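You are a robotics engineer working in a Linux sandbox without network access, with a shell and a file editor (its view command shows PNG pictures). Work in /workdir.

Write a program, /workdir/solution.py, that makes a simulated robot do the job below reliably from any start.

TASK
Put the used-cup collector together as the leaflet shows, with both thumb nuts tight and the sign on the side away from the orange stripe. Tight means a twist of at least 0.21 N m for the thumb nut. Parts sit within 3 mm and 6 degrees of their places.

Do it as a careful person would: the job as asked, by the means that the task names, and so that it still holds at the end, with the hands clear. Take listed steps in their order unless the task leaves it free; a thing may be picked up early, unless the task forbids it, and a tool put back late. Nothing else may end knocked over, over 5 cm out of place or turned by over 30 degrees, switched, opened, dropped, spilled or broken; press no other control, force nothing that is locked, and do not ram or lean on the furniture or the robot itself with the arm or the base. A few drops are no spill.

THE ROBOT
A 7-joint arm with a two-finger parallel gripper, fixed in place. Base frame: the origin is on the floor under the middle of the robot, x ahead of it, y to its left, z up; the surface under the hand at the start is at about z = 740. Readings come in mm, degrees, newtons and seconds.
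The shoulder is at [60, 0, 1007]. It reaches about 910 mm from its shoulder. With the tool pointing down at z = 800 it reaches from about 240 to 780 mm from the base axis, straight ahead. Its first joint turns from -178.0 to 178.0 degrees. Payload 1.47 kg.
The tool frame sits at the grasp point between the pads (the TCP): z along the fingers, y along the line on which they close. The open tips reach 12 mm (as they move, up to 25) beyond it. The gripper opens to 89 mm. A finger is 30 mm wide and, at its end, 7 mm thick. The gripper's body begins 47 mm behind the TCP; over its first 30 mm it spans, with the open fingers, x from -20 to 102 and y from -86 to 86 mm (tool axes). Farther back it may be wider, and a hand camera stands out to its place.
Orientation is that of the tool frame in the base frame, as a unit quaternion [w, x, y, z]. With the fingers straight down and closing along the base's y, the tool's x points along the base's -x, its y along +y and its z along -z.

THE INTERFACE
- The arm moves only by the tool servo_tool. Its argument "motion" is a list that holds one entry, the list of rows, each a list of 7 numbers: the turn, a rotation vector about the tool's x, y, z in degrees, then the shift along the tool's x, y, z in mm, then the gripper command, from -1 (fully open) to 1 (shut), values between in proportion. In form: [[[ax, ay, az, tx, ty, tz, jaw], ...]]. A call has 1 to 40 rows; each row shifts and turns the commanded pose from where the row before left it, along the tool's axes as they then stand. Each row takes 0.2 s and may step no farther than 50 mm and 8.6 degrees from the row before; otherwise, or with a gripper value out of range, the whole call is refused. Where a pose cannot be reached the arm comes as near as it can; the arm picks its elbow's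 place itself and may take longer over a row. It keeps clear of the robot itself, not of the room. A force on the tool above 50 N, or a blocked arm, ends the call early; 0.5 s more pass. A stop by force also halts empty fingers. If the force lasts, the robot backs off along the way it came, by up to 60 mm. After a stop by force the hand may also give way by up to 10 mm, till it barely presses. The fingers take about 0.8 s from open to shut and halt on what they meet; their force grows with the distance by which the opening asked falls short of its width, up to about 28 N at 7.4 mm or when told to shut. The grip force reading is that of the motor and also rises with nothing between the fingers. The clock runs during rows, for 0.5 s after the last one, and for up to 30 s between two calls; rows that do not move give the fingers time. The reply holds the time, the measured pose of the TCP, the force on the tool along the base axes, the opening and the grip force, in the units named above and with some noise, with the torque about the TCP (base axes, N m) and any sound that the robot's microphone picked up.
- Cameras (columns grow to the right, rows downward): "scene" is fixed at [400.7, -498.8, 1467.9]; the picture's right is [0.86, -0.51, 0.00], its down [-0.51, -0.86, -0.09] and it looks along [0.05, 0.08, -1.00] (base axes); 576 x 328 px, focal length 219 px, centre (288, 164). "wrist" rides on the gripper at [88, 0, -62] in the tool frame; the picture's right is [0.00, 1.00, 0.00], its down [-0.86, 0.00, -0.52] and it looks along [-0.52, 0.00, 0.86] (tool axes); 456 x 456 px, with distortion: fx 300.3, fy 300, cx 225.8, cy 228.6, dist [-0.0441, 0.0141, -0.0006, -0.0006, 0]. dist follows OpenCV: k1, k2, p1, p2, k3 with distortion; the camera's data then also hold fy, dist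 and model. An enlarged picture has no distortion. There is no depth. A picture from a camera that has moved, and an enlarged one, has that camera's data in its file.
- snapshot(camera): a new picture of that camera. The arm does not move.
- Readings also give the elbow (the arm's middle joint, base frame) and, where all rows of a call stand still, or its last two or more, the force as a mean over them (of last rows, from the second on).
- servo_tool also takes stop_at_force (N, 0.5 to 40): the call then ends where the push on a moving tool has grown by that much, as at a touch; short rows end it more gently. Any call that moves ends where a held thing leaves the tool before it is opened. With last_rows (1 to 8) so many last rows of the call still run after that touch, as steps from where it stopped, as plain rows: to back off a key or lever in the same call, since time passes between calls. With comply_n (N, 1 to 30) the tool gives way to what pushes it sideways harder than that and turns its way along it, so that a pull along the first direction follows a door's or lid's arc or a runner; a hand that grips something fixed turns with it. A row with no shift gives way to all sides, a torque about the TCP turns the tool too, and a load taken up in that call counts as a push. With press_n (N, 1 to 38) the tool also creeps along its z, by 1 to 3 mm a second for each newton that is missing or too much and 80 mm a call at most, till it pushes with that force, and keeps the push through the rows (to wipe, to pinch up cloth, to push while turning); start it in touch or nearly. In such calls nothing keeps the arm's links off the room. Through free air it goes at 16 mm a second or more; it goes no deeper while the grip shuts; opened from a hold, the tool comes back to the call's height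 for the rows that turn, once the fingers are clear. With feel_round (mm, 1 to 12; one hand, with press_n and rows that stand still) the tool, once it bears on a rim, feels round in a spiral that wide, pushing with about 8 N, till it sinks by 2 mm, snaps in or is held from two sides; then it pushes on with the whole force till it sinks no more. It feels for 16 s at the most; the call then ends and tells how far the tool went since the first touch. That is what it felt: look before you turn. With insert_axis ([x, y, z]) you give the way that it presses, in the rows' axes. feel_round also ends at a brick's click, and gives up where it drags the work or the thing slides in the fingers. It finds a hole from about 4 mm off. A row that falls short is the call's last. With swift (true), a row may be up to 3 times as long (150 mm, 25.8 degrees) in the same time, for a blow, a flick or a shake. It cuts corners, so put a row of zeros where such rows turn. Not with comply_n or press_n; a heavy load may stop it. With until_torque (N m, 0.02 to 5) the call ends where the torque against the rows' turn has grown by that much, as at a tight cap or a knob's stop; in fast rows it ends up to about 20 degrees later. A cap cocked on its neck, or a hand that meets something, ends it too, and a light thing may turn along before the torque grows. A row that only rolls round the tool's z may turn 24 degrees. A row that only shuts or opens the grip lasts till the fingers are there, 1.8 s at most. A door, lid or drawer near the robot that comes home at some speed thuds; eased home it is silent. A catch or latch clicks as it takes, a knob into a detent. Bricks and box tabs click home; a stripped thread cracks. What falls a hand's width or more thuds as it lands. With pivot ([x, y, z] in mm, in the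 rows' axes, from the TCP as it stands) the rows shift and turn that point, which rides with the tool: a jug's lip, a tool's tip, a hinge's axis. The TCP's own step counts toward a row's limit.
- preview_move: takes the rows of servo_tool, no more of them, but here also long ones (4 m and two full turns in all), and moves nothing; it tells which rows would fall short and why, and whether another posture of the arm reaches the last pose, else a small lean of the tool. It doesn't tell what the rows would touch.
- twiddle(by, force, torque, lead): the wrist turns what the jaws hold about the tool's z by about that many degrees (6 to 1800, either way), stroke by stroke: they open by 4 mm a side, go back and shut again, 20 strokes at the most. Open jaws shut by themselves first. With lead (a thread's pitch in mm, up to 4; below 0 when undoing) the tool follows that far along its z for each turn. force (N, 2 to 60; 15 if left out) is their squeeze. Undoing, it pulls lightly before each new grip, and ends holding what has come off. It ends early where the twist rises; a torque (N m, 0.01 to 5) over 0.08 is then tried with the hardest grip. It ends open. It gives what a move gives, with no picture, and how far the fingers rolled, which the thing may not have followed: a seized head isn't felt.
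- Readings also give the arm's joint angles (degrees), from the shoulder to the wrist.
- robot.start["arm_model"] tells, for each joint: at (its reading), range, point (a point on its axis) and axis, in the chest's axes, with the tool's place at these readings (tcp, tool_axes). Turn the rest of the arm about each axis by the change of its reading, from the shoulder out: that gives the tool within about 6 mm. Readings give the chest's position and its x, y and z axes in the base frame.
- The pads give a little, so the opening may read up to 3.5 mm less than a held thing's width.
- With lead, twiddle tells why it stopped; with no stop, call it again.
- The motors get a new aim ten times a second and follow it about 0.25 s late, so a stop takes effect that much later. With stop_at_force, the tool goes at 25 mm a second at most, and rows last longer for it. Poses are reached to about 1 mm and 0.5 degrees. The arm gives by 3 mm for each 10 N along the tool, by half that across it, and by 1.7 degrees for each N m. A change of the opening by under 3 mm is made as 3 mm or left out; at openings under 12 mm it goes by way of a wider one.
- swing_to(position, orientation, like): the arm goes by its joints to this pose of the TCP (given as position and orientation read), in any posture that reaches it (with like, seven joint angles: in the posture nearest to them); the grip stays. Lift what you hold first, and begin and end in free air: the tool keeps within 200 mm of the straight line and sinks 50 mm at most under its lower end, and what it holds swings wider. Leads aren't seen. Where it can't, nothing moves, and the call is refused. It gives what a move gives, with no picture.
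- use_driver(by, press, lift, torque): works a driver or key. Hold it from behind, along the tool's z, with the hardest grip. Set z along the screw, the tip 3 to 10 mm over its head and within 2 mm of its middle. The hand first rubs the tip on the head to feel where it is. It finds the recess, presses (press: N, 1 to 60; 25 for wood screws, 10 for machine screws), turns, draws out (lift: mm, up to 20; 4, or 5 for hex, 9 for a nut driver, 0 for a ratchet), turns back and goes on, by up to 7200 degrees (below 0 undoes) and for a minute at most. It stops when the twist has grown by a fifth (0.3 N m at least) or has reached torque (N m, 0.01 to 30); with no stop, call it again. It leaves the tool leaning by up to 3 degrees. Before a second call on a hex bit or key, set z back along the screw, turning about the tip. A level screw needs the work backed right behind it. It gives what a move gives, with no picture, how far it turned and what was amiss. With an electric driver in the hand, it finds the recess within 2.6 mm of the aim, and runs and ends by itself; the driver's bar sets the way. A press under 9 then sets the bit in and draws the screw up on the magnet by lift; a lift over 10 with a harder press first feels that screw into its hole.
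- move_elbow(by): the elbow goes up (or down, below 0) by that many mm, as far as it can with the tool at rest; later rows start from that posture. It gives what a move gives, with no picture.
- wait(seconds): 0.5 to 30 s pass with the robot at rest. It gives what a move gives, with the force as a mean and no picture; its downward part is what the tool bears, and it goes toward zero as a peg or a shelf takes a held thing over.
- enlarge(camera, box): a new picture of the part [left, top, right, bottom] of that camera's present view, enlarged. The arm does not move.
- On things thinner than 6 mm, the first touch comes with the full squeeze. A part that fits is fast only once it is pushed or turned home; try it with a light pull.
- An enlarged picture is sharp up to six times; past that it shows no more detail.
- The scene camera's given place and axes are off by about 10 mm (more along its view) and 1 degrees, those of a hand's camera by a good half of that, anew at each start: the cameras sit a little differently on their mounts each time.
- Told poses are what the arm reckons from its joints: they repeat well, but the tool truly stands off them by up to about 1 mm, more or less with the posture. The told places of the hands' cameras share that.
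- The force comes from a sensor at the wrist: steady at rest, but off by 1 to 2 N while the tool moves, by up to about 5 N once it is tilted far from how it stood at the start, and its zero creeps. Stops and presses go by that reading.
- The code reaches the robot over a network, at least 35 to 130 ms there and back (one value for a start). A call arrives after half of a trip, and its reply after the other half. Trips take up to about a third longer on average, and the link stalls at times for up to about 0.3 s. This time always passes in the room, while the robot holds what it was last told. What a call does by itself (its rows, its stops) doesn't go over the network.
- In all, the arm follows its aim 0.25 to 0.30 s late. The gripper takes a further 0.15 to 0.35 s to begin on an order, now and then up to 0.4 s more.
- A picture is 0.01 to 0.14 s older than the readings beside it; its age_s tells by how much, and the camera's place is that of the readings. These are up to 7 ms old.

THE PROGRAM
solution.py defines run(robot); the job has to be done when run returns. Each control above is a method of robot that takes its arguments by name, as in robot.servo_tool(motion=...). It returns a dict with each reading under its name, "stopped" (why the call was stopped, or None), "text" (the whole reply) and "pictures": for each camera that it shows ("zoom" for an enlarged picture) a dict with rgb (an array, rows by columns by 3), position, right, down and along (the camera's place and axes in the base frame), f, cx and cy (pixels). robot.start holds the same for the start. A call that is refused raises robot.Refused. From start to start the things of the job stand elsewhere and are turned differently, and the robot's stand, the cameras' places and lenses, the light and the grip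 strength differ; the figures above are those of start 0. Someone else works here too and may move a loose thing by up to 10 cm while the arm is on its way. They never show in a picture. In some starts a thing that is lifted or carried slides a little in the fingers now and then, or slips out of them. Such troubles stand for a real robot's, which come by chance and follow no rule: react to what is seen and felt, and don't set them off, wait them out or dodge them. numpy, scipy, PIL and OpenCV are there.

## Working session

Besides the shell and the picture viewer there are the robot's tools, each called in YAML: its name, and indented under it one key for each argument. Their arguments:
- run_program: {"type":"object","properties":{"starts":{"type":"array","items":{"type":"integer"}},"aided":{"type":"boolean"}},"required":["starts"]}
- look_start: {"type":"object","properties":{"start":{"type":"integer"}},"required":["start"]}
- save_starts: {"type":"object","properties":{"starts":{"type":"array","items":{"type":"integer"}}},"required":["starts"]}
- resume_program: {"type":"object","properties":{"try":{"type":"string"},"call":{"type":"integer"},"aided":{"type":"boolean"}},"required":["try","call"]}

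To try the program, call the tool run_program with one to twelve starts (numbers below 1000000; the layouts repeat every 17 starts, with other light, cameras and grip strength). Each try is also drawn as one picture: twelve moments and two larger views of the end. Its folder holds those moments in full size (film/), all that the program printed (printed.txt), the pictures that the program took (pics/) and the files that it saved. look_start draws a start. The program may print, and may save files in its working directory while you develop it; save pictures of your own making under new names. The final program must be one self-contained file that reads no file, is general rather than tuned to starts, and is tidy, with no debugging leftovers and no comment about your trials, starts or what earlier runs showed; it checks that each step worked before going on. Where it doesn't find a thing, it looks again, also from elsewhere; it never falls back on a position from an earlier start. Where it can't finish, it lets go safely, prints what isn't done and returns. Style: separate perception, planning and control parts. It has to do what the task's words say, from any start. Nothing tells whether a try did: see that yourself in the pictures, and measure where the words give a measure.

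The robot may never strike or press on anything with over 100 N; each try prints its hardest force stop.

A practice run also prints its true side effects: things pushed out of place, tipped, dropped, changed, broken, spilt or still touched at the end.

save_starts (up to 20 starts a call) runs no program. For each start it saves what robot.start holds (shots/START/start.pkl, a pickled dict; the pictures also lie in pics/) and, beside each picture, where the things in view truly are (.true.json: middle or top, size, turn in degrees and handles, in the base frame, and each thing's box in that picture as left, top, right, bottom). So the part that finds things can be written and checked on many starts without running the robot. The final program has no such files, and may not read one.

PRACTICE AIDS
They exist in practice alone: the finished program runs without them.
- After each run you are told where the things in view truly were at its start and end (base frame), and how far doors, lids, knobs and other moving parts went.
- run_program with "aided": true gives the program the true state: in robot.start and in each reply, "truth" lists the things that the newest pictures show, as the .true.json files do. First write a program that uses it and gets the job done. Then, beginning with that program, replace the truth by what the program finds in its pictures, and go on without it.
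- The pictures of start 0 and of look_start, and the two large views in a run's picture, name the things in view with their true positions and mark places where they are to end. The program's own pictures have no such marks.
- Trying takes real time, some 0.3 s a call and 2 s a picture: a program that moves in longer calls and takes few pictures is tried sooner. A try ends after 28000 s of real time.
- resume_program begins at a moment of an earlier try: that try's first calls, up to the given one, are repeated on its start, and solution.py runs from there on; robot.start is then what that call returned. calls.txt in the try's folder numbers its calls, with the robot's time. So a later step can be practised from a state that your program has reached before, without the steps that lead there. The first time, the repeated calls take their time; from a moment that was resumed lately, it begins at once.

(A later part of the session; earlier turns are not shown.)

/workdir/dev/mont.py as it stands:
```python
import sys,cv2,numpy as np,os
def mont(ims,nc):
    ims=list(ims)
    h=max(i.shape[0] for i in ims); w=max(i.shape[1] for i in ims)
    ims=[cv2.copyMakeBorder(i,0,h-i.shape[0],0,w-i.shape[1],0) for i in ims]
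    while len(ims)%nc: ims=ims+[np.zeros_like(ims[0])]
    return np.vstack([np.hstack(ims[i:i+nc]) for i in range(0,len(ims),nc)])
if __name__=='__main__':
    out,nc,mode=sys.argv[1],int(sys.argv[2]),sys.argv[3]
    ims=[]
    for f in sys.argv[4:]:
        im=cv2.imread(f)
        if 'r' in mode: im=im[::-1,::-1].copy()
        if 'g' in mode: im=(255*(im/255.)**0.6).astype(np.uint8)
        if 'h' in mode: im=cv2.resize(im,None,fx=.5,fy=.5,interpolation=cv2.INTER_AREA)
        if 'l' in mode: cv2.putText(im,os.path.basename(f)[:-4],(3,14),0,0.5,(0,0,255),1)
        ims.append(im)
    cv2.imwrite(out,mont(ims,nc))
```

run_program:
  starts: [154,155,156,157,158,159,160,161,162,163]

```text
start 154: the program ran to its end; ended at 1356 s after 614 calls; force stops 0; side effects: none; picture: runs/042_start154/film.png
truly, at the start (base frame, mm): drain bottle middle [630.0, -399.0, 800.0], turned 131.0 degrees; top plate middle [345.0, -100.0, 761.0], turned -90.0 degrees; cup tube middle [399.0, 204.0, 805.0], turned 103.0 degrees; cup tube middle [567.0, 241.0, 805.0], turned 72.0 degrees; drain funnel middle [486.0, -455.0, 775.0], turned 9.0 degrees; strainer middle [464.0, -346.0, 752.0], turned 20.0 degrees; cup sign middle [416.0, -435.0, 795.0], turned -90.0 degrees; thumb nut middle [314.0, -321.0, 747.0], turned -78.0 degrees; thumb nut middle [348.0, -438.0, 747.0], turned -19.0 degrees
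truly, at the end (base frame, mm): top plate middle [509.0, -100.0, 895.0], turned -90.0 degrees; cup tube middle [509.0, -182.0, 819.0], turned 135.0 degrees; cup tube middle [510.0, -18.0, 819.0], turned -153.0 degrees; drain funnel middle [510.0, -99.0, 903.0], turned 52.0 degrees; strainer middle [510.0, -100.0, 939.0], turned -130.0 degrees; cup sign middle [555.0, -100.0, 945.0], turned -90.0 degrees; thumb nut middle [510.0, -247.0, 897.0], turned 112.0 degrees; thumb nut middle [509.0, 47.0, 897.0], turned 135.0 degrees; cup collector leaflet middle [694.0, -100.0, 973.0], turned -90.0 degrees; cup collector base middle [510.0, -100.0, 824.0], turned -90.0 degrees
truly, parts that move: brown tea-break box left inner wall turns from 90 (shut) to 0 (open) degrees: 0 at the start, 0 to 0 on the way, 0 at the end; brown tea-break box left wall top turns from 90 (shut) to 0 (open) degrees: 0 at the start, 0 to 0 on the way, 0 at the end; brown tea-break box left outer wall turns from 90 (shut) to 0 (open) degrees: -0 at the start, -0 to -0 on the way, -0 at the end; brown tea-break box left front ear turns from 90 (shut) to 0 (open) degrees: -0 at the start, -0 to -0 on the way, -0 at the end
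Trying again: the cup tube is not where it was.
Trying again: the arm was stopped on its way (the held thing left the tool; the commanded pose is now the measured one).
The collector is put together.
real 1688 s, cpu 228 s

start 155: the program ran to its end; ended at 1561 s after 697 calls; force stops 0; side effects: none; picture: runs/042_start155/film.png
truly, at the start (base frame, mm): drain bottle middle [671.0, -295.0, 800.0], turned -123.0 degrees; top plate middle [495.0, -50.0, 761.0], turned -90.0 degrees; cup tube middle [510.0, 325.0, 805.0], turned -92.0 degrees; cup tube middle [769.0, 315.0, 805.0], turned -126.0 degrees; drain funnel middle [790.0, -342.0, 775.0], turned 96.0 degrees; strainer middle [575.0, -270.0, 752.0], turned -141.0 degrees; cup sign middle [567.0, -385.0, 795.0], turned -90.0 degrees; thumb nut middle [472.0, -291.0, 747.0], turned -132.0 degrees
truly, at the end (base frame, mm): top plate middle [660.0, -50.0, 895.0], turned -90.0 degrees; cup tube middle [660.0, -131.0, 819.0], turned 29.0 degrees; cup tube middle [660.0, 32.0, 819.0], turned -141.0 degrees; drain funnel middle [660.0, -50.0, 903.0], turned 125.0 degrees; strainer middle [660.0, -50.0, 939.0], turned 69.0 degrees; cup sign middle [702.0, -49.0, 945.0], turned -90.0 degrees; thumb nut middle [660.0, 97.0, 897.0], turned -55.0 degrees; thumb nut middle [660.0, -197.0, 897.0], turned -16.0 degrees; cup collector leaflet middle [844.0, -50.0, 973.0], turned -90.0 degrees; cup collector base middle [660.0, -50.0, 824.0], turned -90.0 degrees
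truly, parts that move: brown tea-break box left inner wall turns from 90 (shut) to 0 (open) degrees: 0 at the start, 0 to 0 on the way, 0 at the end; brown tea-break box left lid wing turns from 90 (shut) to 0 (open) degrees: 0 at the start, 0 to 0 on the way, 0 at the end; brown tea-break box left back ear turns from 90 (shut) to 0 (open) degrees: 0 at the start, 0 to 0 on the way, 0 at the end; brown tea-break box left outer wall turns from 90 (shut) to 0 (open) degrees: -0 at the start, -0 to -0 on the way, -0 at the end
Trying again: the arm was stopped on its way (the held thing left the tool; the commanded pose is now the measured one).
Trying again: the arm was stopped on its way (the held thing left the tool; the commanded pose is now the measured one).
The collector is put together.
real 1923 s, cpu 365 s

start 156: the program ran to its end; ended at 1046 s after 486 calls; force stops 0; side effects: none; picture: runs/042_start156/film.png
truly, at the start (base frame, mm): drain bottle middle [485.0, -409.0, 800.0], turned -89.0 degrees; top plate middle [345.0, -150.0, 761.0], turned -90.0 degrees; cup tube middle [348.0, 191.0, 805.0], turned -2.0 degrees; cup tube middle [521.0, 173.0, 805.0], turned 160.0 degrees; drain funnel middle [568.0, -462.0, 775.0], turned 166.0 degrees; strainer middle [363.0, -370.0, 752.0], turned -82.0 degrees; cup sign middle [416.0, -485.0, 795.0], turned -90.0 degrees; thumb nut middle [289.0, -414.0, 747.0], turned 53.0 degrees; thumb nut middle [348.0, -453.0, 747.0], turned -136.0 degrees; cup collector leaflet middle [691.0, -152.0, 973.0], turned -90.0 degrees; cup collector base middle [510.0, -150.0, 824.0], turned -90.0 degrees
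truly, at the end (base frame, mm): drain bottle middle [510.0, -150.0, 814.0], turned -118.0 degrees; top plate middle [510.0, -149.0, 895.0], turned -90.0 degrees; cup tube middle [510.0, -68.0, 819.0], turned 13.0 degrees; cup tube middle [510.0, -232.0, 819.0], turned -20.0 degrees; drain funnel middle [511.0, -150.0, 903.0], turned 151.0 degrees; strainer middle [511.0, -150.0, 939.0], turned 8.0 degrees; cup sign middle [554.0, -149.0, 945.0], turned -90.0 degrees; thumb nut middle [510.0, -3.0, 897.0], turned 109.0 degrees; thumb nut middle [510.0, -297.0, 897.0], turned 4.0 degrees; cup collector leaflet middle [691.0, -152.0, 973.0], turned -90.0 degrees; cup collector base middle [510.0, -150.0, 824.0], turned -90.0 degrees
truly, parts that move: brown tea-break box left inner wall turns from 90 (shut) to 0 (open) degrees: 0 at the start, 0 to 0 on the way, 0 at the end
The collector is put together.
real 1398 s, cpu 171 s

start 157: the program ran to its end; ended at 1261 s after 552 calls; force stops 0; side effects: none; picture: runs/042_start157/film.png
truly, at the start (base frame, mm): drain bottle middle [208.0, -571.0, 800.0], turned -100.0 degrees; top plate middle [308.0, -262.0, 761.0], turned 48.0 degrees; cup tube middle [502.0, -57.0, 805.0], turned 3.0 degrees; cup tube middle [583.0, -201.0, 805.0], turned 163.0 degrees; drain funnel middle [300.0, -774.0, 775.0], turned -23.0 degrees; strainer middle [225.0, -687.0, 752.0], turned -166.0 degrees; cup sign middle [93.0, -567.0, 795.0], turned -135.0 degrees; thumb nut middle [141.0, -429.0, 747.0], turned -65.0 degrees; thumb nut middle [60.0, -474.0, 747.0], turned 115.0 degrees; green tea pack middle [-71.0, -651.0, 749.0], turned -131.0 degrees; brown tea-break box left inner wall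 middle [-243.0, -656.0, 741.0], turned to 0.0 degrees (shut 90.0, open 0.0); brown tea-break box left wall top middle [-267.0, -681.0, 741.0], turned to 0.0 degrees (shut 90.0, open 0.0); brown tea-break box left outer wall middle [-292.0, -705.0, 741.0], turned to -0.0 degrees (shut 90.0, open 0.0)
truly, at the end (base frame, mm): top plate middle [395.0, -396.0, 895.0], turned -135.0 degrees; cup tube middle [454.0, -338.0, 819.0], turned -88.0 degrees; cup tube middle [338.0, -454.0, 819.0], turned 15.0 degrees; drain funnel middle [395.0, -397.0, 903.0], turned 22.0 degrees; strainer middle [396.0, -397.0, 939.0], turned -76.0 degrees; cup sign middle [427.0, -428.0, 945.0], turned -135.0 degrees; thumb nut middle [292.0, -500.0, 897.0], turned -87.0 degrees; thumb nut middle [500.0, -292.0, 897.0], turned -165.0 degrees; cup collector leaflet middle [526.0, -526.0, 973.0], turned -135.0 degrees; cup collector base middle [396.0, -396.0, 824.0], turned -135.0 degrees
truly, parts that move: brown tea-break box left inner wall turns from 90 (shut) to 0 (open) degrees: 0 at the start, 0 to 0 on the way, 0 at the end; brown tea-break box left wall top turns from 90 (shut) to 0 (open) degrees: 0 at the start, 0 to 0 on the way, 0 at the end; brown tea-break box left outer wall turns from 90 (shut) to 0 (open) degrees: -0 at the start, -0 to -0 on the way, -0 at the end; brown tea-break box left back ear turns from 90 (shut) to 0 (open) degrees: 0 at the start, 0 to 0 on the way, 0 at the end
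Trying again: the cup tube is not where it was.
Trying again: the arm was stopped on its way (the held thing left the tool; the commanded pose is now the measured one).
The collector is put together.
real 1564 s, cpu 191 s

start 158: the program ran to its end; ended at 1210 s after 504 calls; force stops 0; side effects: none; picture: runs/042_start158/film.png
truly, at the start (base frame, mm): drain bottle middle [342.0, -292.0, 800.0], turned -12.0 degrees; top plate middle [308.0, -77.0, 761.0], turned -92.0 degrees; cup tube middle [289.0, 207.0, 805.0], turned 135.0 degrees; cup tube middle [474.0, 308.0, 805.0], turned 51.0 degrees; drain funnel middle [444.0, -433.0, 760.0], turned -49.0 degrees; strainer middle [624.0, -316.0, 752.0], turned -77.0 degrees; cup sign middle [367.0, -385.0, 795.0], turned -90.0 degrees; thumb nut middle [305.0, -408.0, 747.0], turned 80.0 degrees; thumb nut middle [232.0, -326.0, 747.0], turned 43.0 degrees; green tea pack middle [310.0, -560.0, 749.0], turned -86.0 degrees; cup collector base middle [460.0, -50.0, 824.0], turned -90.0 degrees
truly, at the end (base frame, mm): top plate middle [459.0, -50.0, 895.0], turned -90.0 degrees; cup tube middle [459.0, -132.0, 819.0], turned 119.0 degrees; cup tube middle [460.0, 32.0, 819.0], turned -99.0 degrees; drain funnel middle [460.0, -50.0, 903.0], turned -113.0 degrees; strainer middle [460.0, -50.0, 939.0], turned 58.0 degrees; cup sign middle [504.0, -50.0, 945.0], turned 90.0 degrees; thumb nut middle [459.0, -197.0, 897.0], turned -106.0 degrees; thumb nut middle [460.0, 97.0, 897.0], turned 81.0 degrees; cup collector leaflet middle [644.0, -50.0, 973.0], turned -90.0 degrees; cup collector base middle [459.0, -50.0, 824.0], turned -90.0 degrees
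truly, parts that move: brown tea-break box left inner wall turns from 90 (shut) to 0 (open) degrees: 0 at the start, 0 to 0 on the way, 0 at the end
Trying again: a thumb nut is fast but not down on the plate.
Trying again: a thumb nut is fast but not down on the plate.
The collector is put together.
real 1648 s, cpu 186 s

start 159: the program ran to its end; ended at 983 s after 428 calls; force stops 0; side effects: none; picture: runs/042_start159/film.png
truly, at the start (base frame, mm): drain bottle middle [547.0, -172.0, 800.0], turned -82.0 degrees; top plate middle [395.0, 50.0, 761.0], turned -90.0 degrees; cup tube middle [362.0, 405.0, 805.0], turned -133.0 degrees; cup tube middle [541.0, 305.0, 805.0], turned 51.0 degrees; drain funnel middle [734.0, -206.0, 775.0], turned -57.0 degrees; strainer middle [399.0, -200.0, 752.0], turned -53.0 degrees; cup sign middle [466.0, -285.0, 795.0], turned -90.0 degrees; thumb nut middle [394.0, -307.0, 747.0], turned -36.0 degrees; thumb nut middle [473.0, -169.0, 747.0], turned -149.0 degrees; cup collector base middle [560.0, 50.0, 824.0], turned -90.0 degrees; cup collector leaflet middle [744.0, 50.0, 973.0], turned -90.0 degrees
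truly, at the end (base frame, mm): drain bottle middle [560.0, 50.0, 814.0], turned 97.0 degrees; top plate middle [560.0, 50.0, 895.0], turned -90.0 degrees; cup tube middle [560.0, 132.0, 819.0], turned 107.0 degrees; cup tube middle [560.0, -32.0, 819.0], turned -24.0 degrees; drain funnel middle [560.0, 50.0, 903.0], turned 153.0 degrees; strainer middle [560.0, 49.0, 939.0], turned 143.0 degrees; cup sign middle [606.0, 50.0, 945.0], turned -90.0 degrees; thumb nut middle [560.0, 197.0, 897.0], turned 76.0 degrees; thumb nut middle [560.0, -97.0, 897.0], turned -17.0 degrees; cup collector leaflet middle [744.0, 50.0, 973.0], turned -90.0 degrees; cup collector base middle [560.0, 50.0, 824.0], turned -90.0 degrees
truly, parts that move: brown tea-break box left inner wall turns from 90 (shut) to 0 (open) degrees: 0 at the start, 0 to 0 on the way, 0 at the end; brown tea-break box left wall top turns from 90 (shut) to 0 (open) degrees: 0 at the start, 0 to 0 on the way, 0 at the end; brown tea-break box left lid wing turns from 90 (shut) to 0 (open) degrees: 0 at the start, 0 to 0 on the way, 0 at the end; brown tea-break box left outer wall turns from 90 (shut) to 0 (open) degrees: -0 at the start, -0 to -0 on the way, -0 at the end
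The collector is put together.
real 1241 s, cpu 118 s

start 160: the program ran to its end; ended at 8369 s after 3299 calls; force stops 0; side effects: tp tea was pushed out of place; picture: runs/042_start160/film.png
truly, at the start (base frame, mm): drain bottle middle [453.0, -208.0, 800.0], turned -87.0 degrees; top plate middle [295.0, 50.0, 761.0], turned -90.0 degrees; cup tube middle [275.0, 349.0, 805.0], turned 141.0 degrees; cup tube middle [419.0, 308.0, 805.0], turned 11.0 degrees; drain funnel middle [510.0, -299.0, 775.0], turned 178.0 degrees; strainer middle [314.0, -206.0, 752.0], turned -28.0 degrees; cup sign middle [366.0, -285.0, 795.0], turned -90.0 degrees; thumb nut middle [237.0, -155.0, 747.0], turned 105.0 degrees; thumb nut middle [321.0, -286.0, 747.0], turned 69.0 degrees; cup collector leaflet middle [645.0, 48.0, 973.0], turned -91.0 degrees; cup collector base middle [460.0, 50.0, 824.0], turned -90.0 degrees
truly, at the end (base frame, mm): drain bottle middle [515.0, 106.0, 785.0], turned -1.0 degrees; top plate middle [295.0, 50.0, 761.0], turned -90.0 degrees; cup tube middle [275.0, 349.0, 805.0], turned 141.0 degrees; cup tube middle [419.0, 308.0, 805.0], turned 11.0 degrees; drain funnel middle [510.0, -299.0, 775.0], turned 178.0 degrees; strainer middle [314.0, -206.0, 752.0], turned -28.0 degrees; cup sign middle [366.0, -285.0, 795.0], turned -90.0 degrees; thumb nut middle [237.0, -155.0, 747.0], turned 105.0 degrees; thumb nut middle [321.0, -286.0, 747.0], turned 69.0 degrees; cup collector leaflet middle [650.0, 46.0, 973.0], turned -91.0 degrees; cup collector base middle [460.0, 50.0, 824.0], turned -90.0 degrees
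truly, parts that move: brown tea-break box left inner wall turns from 90 (shut) to 0 (open) degrees: 0 at the start, 0 to 0 on the way, 0 at the end; brown tea-break box left wall top turns from 90 (shut) to 0 (open) degrees: 0 at the start, 0 to 0 on the way, 0 at the end; brown tea-break box left back ear turns from 90 (shut) to 0 (open) degrees: 0 at the start, 0 to 0 on the way, 0 at the end; brown tea-break box left lid wing turns from 90 (shut) to 0 (open) degrees: 0 at the start, 0 to 0 on the way, 0 at the end; brown tea-break box left outer wall turns from 90 (shut) to 0 (open) degrees: -0 at the start, -0 to -0 on the way, -0 at the end; brown tea-break box left front ear turns from 90 (shut) to 0 (open) degrees: -0 at the start, -0 to -0 on the way, -0 at the end; brown tea-break box back wall turns from 90 (shut) to 0 (open) degrees: -0 at the start, -0 to -0 on the way, -0 at the end
Trying again: the arm was stopped on its way (the held thing left the tool; the commanded pose is now the measured one).
Trying again: the drain bottle is nowhere to be seen.
Trying again: the drain bottle is nowhere to be seen.
Trying again: the fingers missed the drain bottle.
Trying again: the fingers missed the drain bottle.
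Trying again: the fingers missed the drain bottle.
Stopped: the drain bottle is nowhere to be seen. Not done: the drain bottle, the cup tubes, the top plate, the thumb nuts, the funnel, the strainer, the sign.
real 9033 s, cpu 4389 s

start 161: the program did not end by itself; ended at 16958 s after 8001 calls; force stops 0; side effects: cc nut0 on the floor; picture: runs/042_start161/film.png
truly, at the start (base frame, mm): drain bottle middle [190.0, -652.0, 800.0], turned 48.0 degrees; top plate middle [266.0, -248.0, 758.0], turned -135.0 degrees; cup tube middle [432.0, 19.0, 805.0], turned -4.0 degrees; cup tube middle [566.0, -204.0, 805.0], turned 85.0 degrees; drain funnel middle [125.0, -549.0, 775.0], turned 123.0 degrees; strainer middle [-8.0, -476.0, 752.0], turned -130.0 degrees; cup sign middle [22.0, -567.0, 795.0], turned -135.0 degrees; thumb nut middle [54.0, -437.0, 747.0], turned 20.0 degrees; thumb nut middle [87.0, -368.0, 747.0], turned -12.0 degrees; green tea pack middle [-142.0, -651.0, 749.0], turned -131.0 degrees; brown tea-break box left inner wall middle [-314.0, -656.0, 741.0], turned to 0.0 degrees (shut 90.0, open 0.0)
truly, at the end (base frame, mm): drain bottle middle [324.0, -396.0, 814.0], turned 34.0 degrees; top plate middle [324.0, -395.0, 895.0], turned -135.0 degrees; cup tube middle [383.0, -338.0, 819.0], turned -49.0 degrees; cup tube middle [266.0, -454.0, 819.0], turned -20.0 degrees; drain funnel middle [125.0, -549.0, 775.0], turned 123.0 degrees; strainer middle [-8.0, -476.0, 752.0], turned -130.0 degrees; cup sign middle [22.0, -567.0, 795.0], turned -135.0 degrees; thumb nut middle [221.0, -500.0, 905.0], turned -146.0 degrees; cup collector leaflet middle [460.0, -535.0, 973.0], turned -135.0 degrees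; cup collector base middle [325.0, -396.0, 824.0], turned -135.0 degrees
truly, parts that move: brown tea-break box left inner wall turns from 90 (shut) to 0 (open) degrees: 0 at the start, 0 to 0 on the way, 0 at the end; brown tea-break box left wall top turns from 90 (shut) to 0 (open) degrees: 0 at the start, 0 to 0 on the way, 0 at the end; brown tea-break box left back ear turns from 90 (shut) to 0 (open) degrees: 0 at the start, 0 to 0 on the way, 0 at the end; brown tea-break box left outer wall turns from 90 (shut) to 0 (open) degrees: -0 at the start, -0 to -0 on the way, -0 at the end; brown tea-break box left lid wing turns from 90 (shut) to 0 (open) degrees: 0 at the start, 0 to 0 on the way, 0 at the end; brown tea-break box left front ear turns from 90 (shut) to 0 (open) degrees: -0 at the start, -0 to -0 on the way, -0 at the end
Trying again: the arm was stopped on its way (the held thing left the tool; the commanded pose is now the measured one).
Trying again: the thumb nut is not where it was.
Trying again: the thumb nut is not where it was.
Trying again: the arm was stopped on its way (the held thing left the tool; the commanded pose is now the measured one).
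Trying again: the thumb nut is not where it was.
Trying again: the thumb nut is not where it was.
Trying again: the thumb nut is not where it was.
Trying again: the thumb nut is not where it was.
Trying again: the thumb nut is not where it was.
Trying again: there is no way to take the thumb nut.
Stopped: the thumb nut is not where it was. Not done: the thumb nuts, the funnel, the strainer, the sign.
real 14595 s, cpu 5988 s

start 162: the program ran to its end; ended at 15894 s after 6812 calls; force stops 0; side effects: none; picture: runs/042_start162/film.png
truly, at the start (base frame, mm): drain bottle middle [236.0, -576.0, 800.0], turned -133.0 degrees; top plate middle [377.0, -226.0, 757.0], turned -133.0 degrees; cup tube middle [598.0, -6.0, 805.0], turned -134.0 degrees; cup tube middle [726.0, -193.0, 805.0], turned 65.0 degrees; drain funnel middle [327.0, -670.0, 775.0], turned -44.0 degrees; strainer middle [215.0, -424.0, 752.0], turned -149.0 degrees; cup sign middle [128.0, -531.0, 795.0], turned -135.0 degrees; thumb nut middle [162.0, -323.0, 747.0], turned -36.0 degrees; thumb nut middle [134.0, -399.0, 747.0], turned -50.0 degrees; cup collector base middle [431.0, -361.0, 824.0], turned -135.0 degrees; cup collector leaflet middle [561.0, -491.0, 973.0], turned -135.0 degrees
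truly, at the end (base frame, mm): drain bottle middle [432.0, -361.0, 814.0], turned -164.0 degrees; top plate middle [431.0, -361.0, 895.0], turned -135.0 degrees; cup tube middle [489.0, -303.0, 819.0], turned -29.0 degrees; cup tube middle [374.0, -418.0, 819.0], turned -175.0 degrees; drain funnel middle [327.0, -670.0, 775.0], turned -44.0 degrees; strainer middle [215.0, -424.0, 752.0], turned -149.0 degrees; cup sign middle [128.0, -531.0, 795.0], turned -135.0 degrees; thumb nut middle [852.0, 60.0, 754.0], turned -165.0 degrees; thumb nut middle [327.0, -465.0, 905.0], turned 11.0 degrees; cup collector leaflet middle [565.0, -494.0, 973.0], turned -134.0 degrees; cup collector base middle [431.0, -361.0, 824.0], turned -135.0 degrees
truly, parts that move: brown tea-break box left inner wall turns from 90 (shut) to 0 (open) degrees: 0 at the start, 0 to 0 on the way, 0 at the end; brown tea-break box left lid wing turns from 90 (shut) to 0 (open) degrees: 0 at the start, 0 to 0 on the way, 0 at the end
Trying again: the arm was stopped on its way (the held thing left the tool; the commanded pose is now the measured one).
Trying again: there is no way to take the thumb nut.
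Trying again: there is no way to take the thumb nut.
Trying again: the thumb nut is not where it was.
Trying again: there is no way to take the thumb nut.
Trying again: the thumb nut is not where it was.
Stopped: the thumb nut is not where it was. Not done: the thumb nuts, the funnel, the strainer, the sign.
real 14792 s, cpu 6573 s

start 163: the program ran to its end; ended at 1075 s after 485 calls; force stops 0; side effects: none; picture: runs/042_start163/film.png
truly, at the start (base frame, mm): drain bottle middle [253.0, -534.0, 800.0], turned -41.0 degrees; top plate middle [315.0, -244.0, 761.0], turned -135.0 degrees; cup tube middle [637.0, -29.0, 805.0], turned 29.0 degrees; cup tube middle [711.0, -210.0, 805.0], turned 84.0 degrees; drain funnel middle [376.0, -721.0, 775.0], turned 153.0 degrees; strainer middle [209.0, -455.0, 752.0], turned -147.0 degrees; cup sign middle [128.0, -531.0, 795.0], turned -135.0 degrees; thumb nut middle [128.0, -436.0, 747.0], turned -124.0 degrees; cup collector base middle [431.0, -361.0, 824.0], turned -135.0 degrees; cup collector leaflet middle [561.0, -491.0, 973.0], turned -135.0 degrees
truly, at the end (base frame, mm): drain bottle middle [431.0, -360.0, 814.0], turned 109.0 degrees; top plate middle [431.0, -361.0, 895.0], turned -135.0 degrees; cup tube middle [489.0, -303.0, 819.0], turned 179.0 degrees; cup tube middle [373.0, -418.0, 819.0], turned 9.0 degrees; drain funnel middle [431.0, -361.0, 903.0], turned -72.0 degrees; strainer middle [431.0, -361.0, 939.0], turned -42.0 degrees; cup sign middle [462.0, -392.0, 945.0], turned 45.0 degrees; thumb nut middle [327.0, -465.0, 897.0], turned -36.0 degrees; thumb nut middle [535.0, -257.0, 897.0], turned 37.0 degrees; cup collector leaflet middle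 [561.0, -491.0, 973.0], turned -135.0 degrees; cup collector base middle [431.0, -361.0, 824.0], turned -135.0 degrees
truly, parts that move: brown tea-break box left inner wall turns from 90 (shut) to 0 (open) degrees: 0 at the start, 0 to 0 on the way, 0 at the end; brown tea-break box left wall top turns from 90 (shut) to 0 (open) degrees: 0 at the start, 0 to 0 on the way, 0 at the end; brown tea-break box left back ear turns from 90 (shut) to 0 (open) degrees: 0 at the start, 0 to 0 on the way, 0 at the end; brown tea-break box left lid wing turns from 90 (shut) to 0 (open) degrees: 0 at the start, 0 to 0 on the way, 0 at the end; brown tea-break box left outer wall turns from 90 (shut) to 0 (open) degrees: -0 at the start, -0 to -0 on the way, -0 at the end
Trying again: the thumb nut is not where it was.
The collector is put together.
real 1373 s, cpu 142 s
```

```bash
cd /workdir/runs; for s in 160 161 162; do echo "== $s"; grep -v "still there\|collector" 042_start$s/notes.txt | awk '/dropped/{n=NR} {a[NR]=$0} /dropped/{d[++k]=NR} END{for(j=1;j<=k;j++){for(i=d[j]-3;i<d[j]+7;i++) print a[i]; print "--"}}' | cut -c1-175; done
```

```text
== 160
7/62 grip: 53.20
8/66 in hand: drain bottle m0.94 e0.94 v0.61 at[  -7.3 -258.2   41.4] tilt0.1 [-0.02 -0.11  0.69 -0.07 -0.38  0.  ] 53.20
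9/70 TROUBLE: the arm was stopped on its way (the held thing left the tool; the commanded pose is now the measured one)
10/73 dropped: drain bottle [ -0.58   0.22 124.95]
12/95 search: drain bottle m0.34 e0.34 v1.00 at[ 0.   0.3 18.1] tilt3.1 m0.26 e0.49 v0.72 at[113.5 192.1 130.5] tilt84.2 m0.24 e0.76 v0.82 at[53.2 -3.2 38.7] tilt84.6
16/107 examined: drain bottle m0.34 e0.34 v1.00 at[-0.1  0.9 16.9] tilt7.0
19/119 examined: drain bottle m0.28 e0.46 v0.49 at[119.8 189.7 125.9] tilt90.2
22/135 search: drain bottle m0.42 e0.42 v0.99 at[-4.2 -7.1 14.6] tilt37.7 m0.33 e0.33 v1.00 at[-4.7  6.7 32.6] tilt19.7 m0.31 e0.31 v1.00 at[-0.3 -0.8 14.1] tilt3.6
26/147 examined: drain bottle m0.34 e0.34 v0.99 at[  0.1 -10.6   8.4] tilt38.0
29/159 examined: drain bottle m0.35 e0.35 v1.00 at[ 0.4  0.4 23.1] tilt9.5
--
== 161
54/201 grip: 29.60
55/205 in hand: thumb nut m0.78 e0.78 v0.67 at[-162.7 -221.2   39.7] tilt0.1 [-0.23  0.02  0.47 -0.04  0.1   0.  ] 29.60
56/207 TROUBLE: the arm was stopped on its way (the held thing left the tool; the commanded pose is now the measured one)
57/210 dropped: thumb nut [-113.44 -219.79  136.46]
59/232 search: thumb nut m0.38 e0.46 v0.99 at[-186.8 -152.4   27.8] tilt158.6 m0.28 e0.56 v0.94 at[-175.7 -298.9   11.5] tilt28.9 m0.21 e0.42 v0.79 at[-182.9 -286.8    1.4] ti
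63/244 examined: thumb nut m0.21 e0.30 v1.00 at[-188.1 -148.1   10.9] tilt1.2
66/262 search: thumb nut m0.49 e0.49 v1.00 at[-186.  -149.3   17.7] tilt23.7 m0.24 e0.75 v0.86 at[-187.3 -148.3    4.4] tilt4.1 m0.22 e0.42 v0.97 at[  94.6 -115.5  119.6] tilt
70/274 examined: thumb nut m0.22 e0.22 v1.00 at[-187.7 -149.2   26.9] tilt54.1
73/290 search: thumb nut m0.59 e0.59 v1.00 at[-152.2 -477.3    3.1] tilt14.5 m0.51 e0.51 v1.00 at[-147.9 -543.4   18. ] tilt152.7 m0.41 e0.50 v0.93 at[-179.6 -292.5   22.7] ti
77/304 examined: thumb nut m0.26 e0.26 v1.00 at[-149.5 -478.6   17.1] tilt123.1
--
308/1262 grip: 30.10
309/1266 in hand: thumb nut m0.68 e0.68 v0.69 at[-187.6 -147.4   40. ] tilt0.3 [-0.01 -0.03  0.07  0.16  0.08 -0.  ] 30.10
310/1269 TROUBLE: the arm was stopped on its way (the held thing left the tool; the commanded pose is now the measured one)
311/1272 dropped: thumb nut [ -80.05 -217.83  150.32]
313/1294 search: thumb nut m0.83 e0.83 v1.00 at[-101.7 -219.     2.1] tilt12.8 m0.38 e0.49 v0.88 at[-175.9 -282.5    3.2] tilt4.6 m0.33 e0.60 v0.92 at[-184.1 -297.3   10.4] ti
317/1308 examined: thumb nut m0.66 e0.66 v1.00 at[-100.2 -217.     0.5] tilt1.1
320/1314 before grasp: thumb nut m0.51 e0.51 v1.00 at[ -99.4 -216.6   -0.2] tilt0.2 [  0.     0.    27.77   0.   180.     0.  ]
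321/1317 grip: 29.60
322/1321 in hand: thumb nut m0.68 e0.68 v0.67 at[ -99.8 -216.7   39.5] tilt0.4 [-0.09  0.01  0.59 -0.03  0.41 -0.  ] 29.60
323/1327 in hand: thumb nut m0.59 e0.59 v0.69 at[  -0.5 -147.   185.2] tilt0.2 [-0.05 -0.02  0.05  0.04  0.05  0.  ] 29.60
--
== 162
65/224 grip: 29.70
66/228 in hand: thumb nut m0.81 e0.81 v0.67 at[-216.5 -163.    39.1] tilt0.2 [-0.04 -0.23  0.08 -0.02  0.14  0.  ] 29.70
67/232 TROUBLE: the arm was stopped on its way (the held thing left the tool; the commanded pose is now the measured one)
68/235 dropped: thumb nut [-106.76  142.18  194.74]
70/257 search: thumb nut m0.59 e0.59 v0.72 at[ 81.7 105.7 115.9] tilt121.7 m0.51 e0.51 v0.69 at[ 82.2 130.1 115.3] tilt118.6 m0.36 e0.36 v0.93 at[-59.  -29.6 165.3] tilt95.1
74/269 examined: thumb nut m0.48 e0.48 v1.00 at[ 87.  117.6 115.9] tilt92.7
77/281 examined: thumb nut m0.49 e0.54 v1.00 at[ 87.3 122.8 111.4] tilt92.6
80/297 search: thumb nut m0.71 e0.71 v0.57 at[ 81.1 119.2 115.8] tilt122.1 m0.41 e0.41 v0.93 at[-12.8   3.9 168.9] tilt25.5 m0.39 e0.39 v0.96 at[ 46.6 145.5 172.5] tilt121.0
84/309 examined: thumb nut m0.53 e0.53 v0.99 at[ 87.1 100.3 115.4] tilt93.0
87/325 search: thumb nut m0.73 e0.75 v1.00 at[-100.7  532.     3.2] tilt29.9 m0.06 e0.22 v0.94 at[-113.5  126.1   -0.7] tilt2.3
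--
```

```bash
cd /workdir/runs; grep "straight\|fitted: sign" 042_start155/notes.txt 042_start156/notes.txt | cut -c1-150; grep "turned\|TROUBLE\|fitted: thumb" 042_start158/notes.txt | cut -c1-260; for d in 042*; do awk -v d=$d '/dropped/{print d, $0; f=1} /examined/{ if(f){print "        ->", $0; f=0} }' $d/notes.txt | cut -c1-130; done
```

```text
042_start155/notes.txt:173/684 fitted: sign m0.93 e0.93 v0.79 at[ 45.9   0.7 148.3] tilt4.1 [ 1.66  0.48 -1.79  0.21 -4.11  0.05]
042_start155/notes.txt:175/691 straight: sign m0.55 e0.55 v0.81 at[ 44.4   0.2 150.2] tilt0.9 -0.86 {-1: 1.2, 1: 1.2}
042_start156/notes.txt:114/438 fitted: sign m0.38 e0.38 v0.81 at[ 46.8  -0.3 150.4] tilt1.2 [ 1.65 -0.53  0.15 -1.04 -0.38 -1.63]
042_start156/notes.txt:116/444 straight: sign m0.70 e0.70 v0.73 at[ 44.6  -0.  150. ] tilt3.8 3.89 {-1: 1.2, 1: 1.2}
042_start156/notes.txt:117/450 straight: sign m0.76 e0.76 v0.81 at[ 45.5   0.  149.8] tilt4.0 -3.88 {-1: 1.2, 1: 1.2}
042_start156/notes.txt:118/456 straight: sign m0.67 e0.67 v0.74 at[ 44.5   0.1 149.9] tilt3.8 3.87 {-1: 0.7, 1: 1.2}
042_start156/notes.txt:119/462 straight: sign m0.69 e0.69 v0.73 at[ 44.7   0.1 150.1] tilt3.8 3.88 {-1: 0.7, 1: 0.7}
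042_start156/notes.txt:120/468 straight: sign m0.75 e0.75 v0.81 at[ 45.6   0.2 150.1] tilt3.9 -3.84 {-1: 1.0499999999999998, 1: 0.7}
042_start156/notes.txt:121/474 straight: sign m0.67 e0.67 v0.71 at[ 44.7  -0.1 149.9] tilt3.8 3.90 {-1: 0.5499999999999998, 1: 0.7}
042_start156/notes.txt:122/480 straight: sign m0.86 e0.86 v0.81 at[ 44.8  -0.7 150.3] tilt1.4 -1.29 {-1: 0.5499999999999998, 1: 0.19999999999999996}
58/219 fitted: thumb nut m0.68 e0.68 v0.96 at[   0.2 -147.1  159.3] tilt1.1 [ 1.22  1.3   1.63 -0.16 -1.06 -0.  ]
70/256 fitted: thumb nut m0.55 e0.55 v0.96 at[ -0.2 147.3 158.2] tilt1.1 [-0.22  0.26  0.7   0.94  0.67  0.  ]
72/263 turned: thumb nut m0.63 e0.63 v1.00 at[  0.2 147.  154.7] tilt0.1 2.50  gap 4.70
73/271 turned: thumb nut m0.63 e0.63 v1.00 at[  0.  147.  151.5] tilt0.1 2.50  gap 1.48
74/279 turned: thumb nut m0.64 e0.64 v1.00 at[  -0.6 -148.3  156.6] tilt0.2 2.50  gap 6.61
75/287 turned: thumb nut m0.65 e0.65 v1.00 at[  -0.7 -148.2  153.6] tilt0.2 2.50  gap 3.56
76/295 turned: thumb nut m0.53 e0.53 v1.00 at[  -0.8 -147.8  151.6] tilt0.1 2.05 it turns too hard, or the strokes slip, at about 0.43 N m gap 1.62
77/303 turned: thumb nut m0.61 e0.61 v1.00 at[  -1.3 -148.3  152.1] tilt0.2 2.50 the twist at the wrist rose to the torque asked for gap 2.14
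78/311 turned: thumb nut m0.69 e0.69 v1.00 at[  0.2 146.7 150.9] tilt0.1 2.50 the twist at the wrist rose to the torque asked for gap 0.91
79/319 turned: thumb nut m0.63 e0.63 v1.00 at[  -1.1 -148.3  152.4] tilt0.2 2.50 the twist at the wrist rose to the torque asked for gap 2.42
80/327 turned: thumb nut m0.43 e0.43 v1.00 at[  -1.1 -148.3  150.9] tilt0.1 -1  gap 0.91
81/328 TROUBLE: a thumb nut is fast but not down on the plate
82/336 turned: thumb nut m0.55 e0.55 v1.00 at[  -1.  -148.3  152.6] tilt0.2 2.50 the twist at the wrist rose to the torque asked for gap 2.58
83/344 turned: thumb nut m0.44 e0.44 v1.00 at[  -1.2 -148.3  151.2] tilt0.1 -1  gap 1.17
84/345 TROUBLE: a thumb nut is fast but not down on the plate
85/353 turned: thumb nut m0.59 e0.59 v1.00 at[  -1.2 -148.3  152.2] tilt0.2 2.50 the twist at the wrist rose to the torque asked for gap 2.23
042_start154 79/262 dropped: thumb nut [-158.85 -201.64  124.15]
        -> 85/298 examined: thumb nut m0.70 e0.70 v1.00 at[-159.9 -203.3   16.2] tilt179.1
042_start155 144/570 dropped: sign [-125.42 -157.54  144.93]
        -> 150/604 examined: sign m0.90 e0.90 v1.00 at[-122.3 -200.3    2.5] tilt80.8
042_start155 158/621 dropped: sign [-153.07  -66.2    61.59]
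        -> 164/655 examined: sign m0.93 e0.93 v0.99 at[-176.8 -109.8    1.8] tilt90.4
042_start157 31/144 dropped: cup tube [ 28.46 299.34 170.35]
        -> 38/178 examined: cup tube m0.92 e0.92 v1.00 at[ 22.2 282.4   0.2] tilt0.1
042_start160 10/73 dropped: drain bottle [ -0.58   0.22 124.95]
        -> 16/107 examined: drain bottle m0.34 e0.34 v1.00 at[-0.1  0.9 16.9] tilt7.0
042_start161 57/210 dropped: thumb nut [-113.44 -219.79  136.46]
        -> 63/244 examined: thumb nut m0.21 e0.30 v1.00 at[-188.1 -148.1   10.9] tilt1.2
042_start161 311/1272 dropped: thumb nut [ -80.05 -217.83  150.32]
        -> 317/1308 examined: thumb nut m0.66 e0.66 v1.00 at[-100.2 -217.     0.5] tilt1.1
042_start162 68/235 dropped: thumb nut [-106.76  142.18  194.74]
        -> 74/269 examined: thumb nut m0.48 e0.48 v1.00 at[ 87.  117.6 115.9] tilt92.7
```

```bash
cd /workdir/dev; R=../runs/042_start; python mont.py /tmp/m.png 4 1 ${R}160/n012.png ${R}160/n013.png ${R}160/n016.png ${R}162/n087.png ${R}162/n088.png ${R}162/n070.png ${R}155/n173.png ${R}155/n175.png; sed -n '/^87\//,/TROUBLE/p' ${R}162/notes.txt | cut -c1-150 | head -14; grep -c . ${R}160/notes.txt; grep -B3 "missed" ${R}160/notes.txt | cut -c1-150 | head -5; grep -n "swing_to" ${R}161/calls.txt | sed -n 40,46p | cut -c1-60
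```

```text
87/325 search: thumb nut m0.73 e0.75 v1.00 at[-100.7  532.     3.2] tilt29.9 m0.06 e0.22 v0.94 at[-113.5  126.1   -0.7] tilt2.3
91/337 examined: thumb nut m0.44 e0.44 v1.00 at[-103.5  532.2   18.4] tilt165.9
94/353 search: thumb nut m0.43 e0.43 v0.96 at[ 93.7 -24.1 114.1] tilt86.5 m0.34 e0.63 v0.20 at[107.4 -72.   99.2] tilt2.2 m0.34 e0.59 v0.35 at[108.  -
98/365 examined: thumb nut m0.57 e0.57 v1.00 at[ 93.  -23.1 116.9] tilt88.6
101/381 search: thumb nut m0.43 e0.52 v0.95 at[-107.8 -198.8   22.7] tilt150.6 m0.38 e0.46 v0.91 at[-118.4 -210.    12.6] tilt55.9 m0.36 e0.36 v0.94 a
105/389 examined: thumb nut m0.34 e0.34 v0.85 at[-105.8 -208.8    8.7] tilt59.8
107/403 examined: thumb nut m0.26 e0.29 v0.90 at[-121.7 -205.3   18. ] tilt146.5
110/416 examined: thumb nut m0.57 e0.57 v1.00 at[ 53.2 -70.1 165.4] tilt85.7
113/432 search: thumb nut m0.35 e0.35 v1.00 at[ 96.7 544.2  11.3] tilt61.4 m0.27 e0.29 v0.99 at[102.4 231.1  90.1] tilt26.7 m0.23 e0.41 v0.37 at[116.8
117/445 examined: thumb nut m0.40 e0.40 v1.00 at[113.7 545.5  13.5] tilt88.0
120/458 examined: thumb nut m0.25 e0.25 v0.83 at[ 95.2 240.1   9.4] tilt56.7
123/474 search: thumb nut m0.34 e0.36 v0.99 at[ 93.9 -44.3 112.9] tilt87.0 m0.31 e0.58 v0.23 at[ 108.1 -154.8   99.4] tilt1.4 m0.29 e0.55 v0.26 at[113
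127/486 examined: thumb nut m0.65 e0.68 v0.99 at[ 78.  -63.  117.6] tilt90.3
130/492 stroke: None
279
396/1617 stopover: drain bottle [ 46.82 341.9   26.2    0.28  90.09  -0.38]
397/1622 before grasp: drain bottle m0.55 e0.58 v0.94 at[-150.3 -465.    30.4] tilt92.4 [ 17.07   0.    -3.    -0.   -90.    -0.  ]
398/1625 grip: 0.00
399/1627 TROUBLE: the fingers missed the drain bottle
--
158:158 249.3 s swing_to
163:163 256.7 s swing_to
174:174 270.4 s swing_to
175:175 271.5 s swing_to
176:176 272.6 s swing_to
186:186 289.0 s swing_to
190:190 294.9 s swing_to
```

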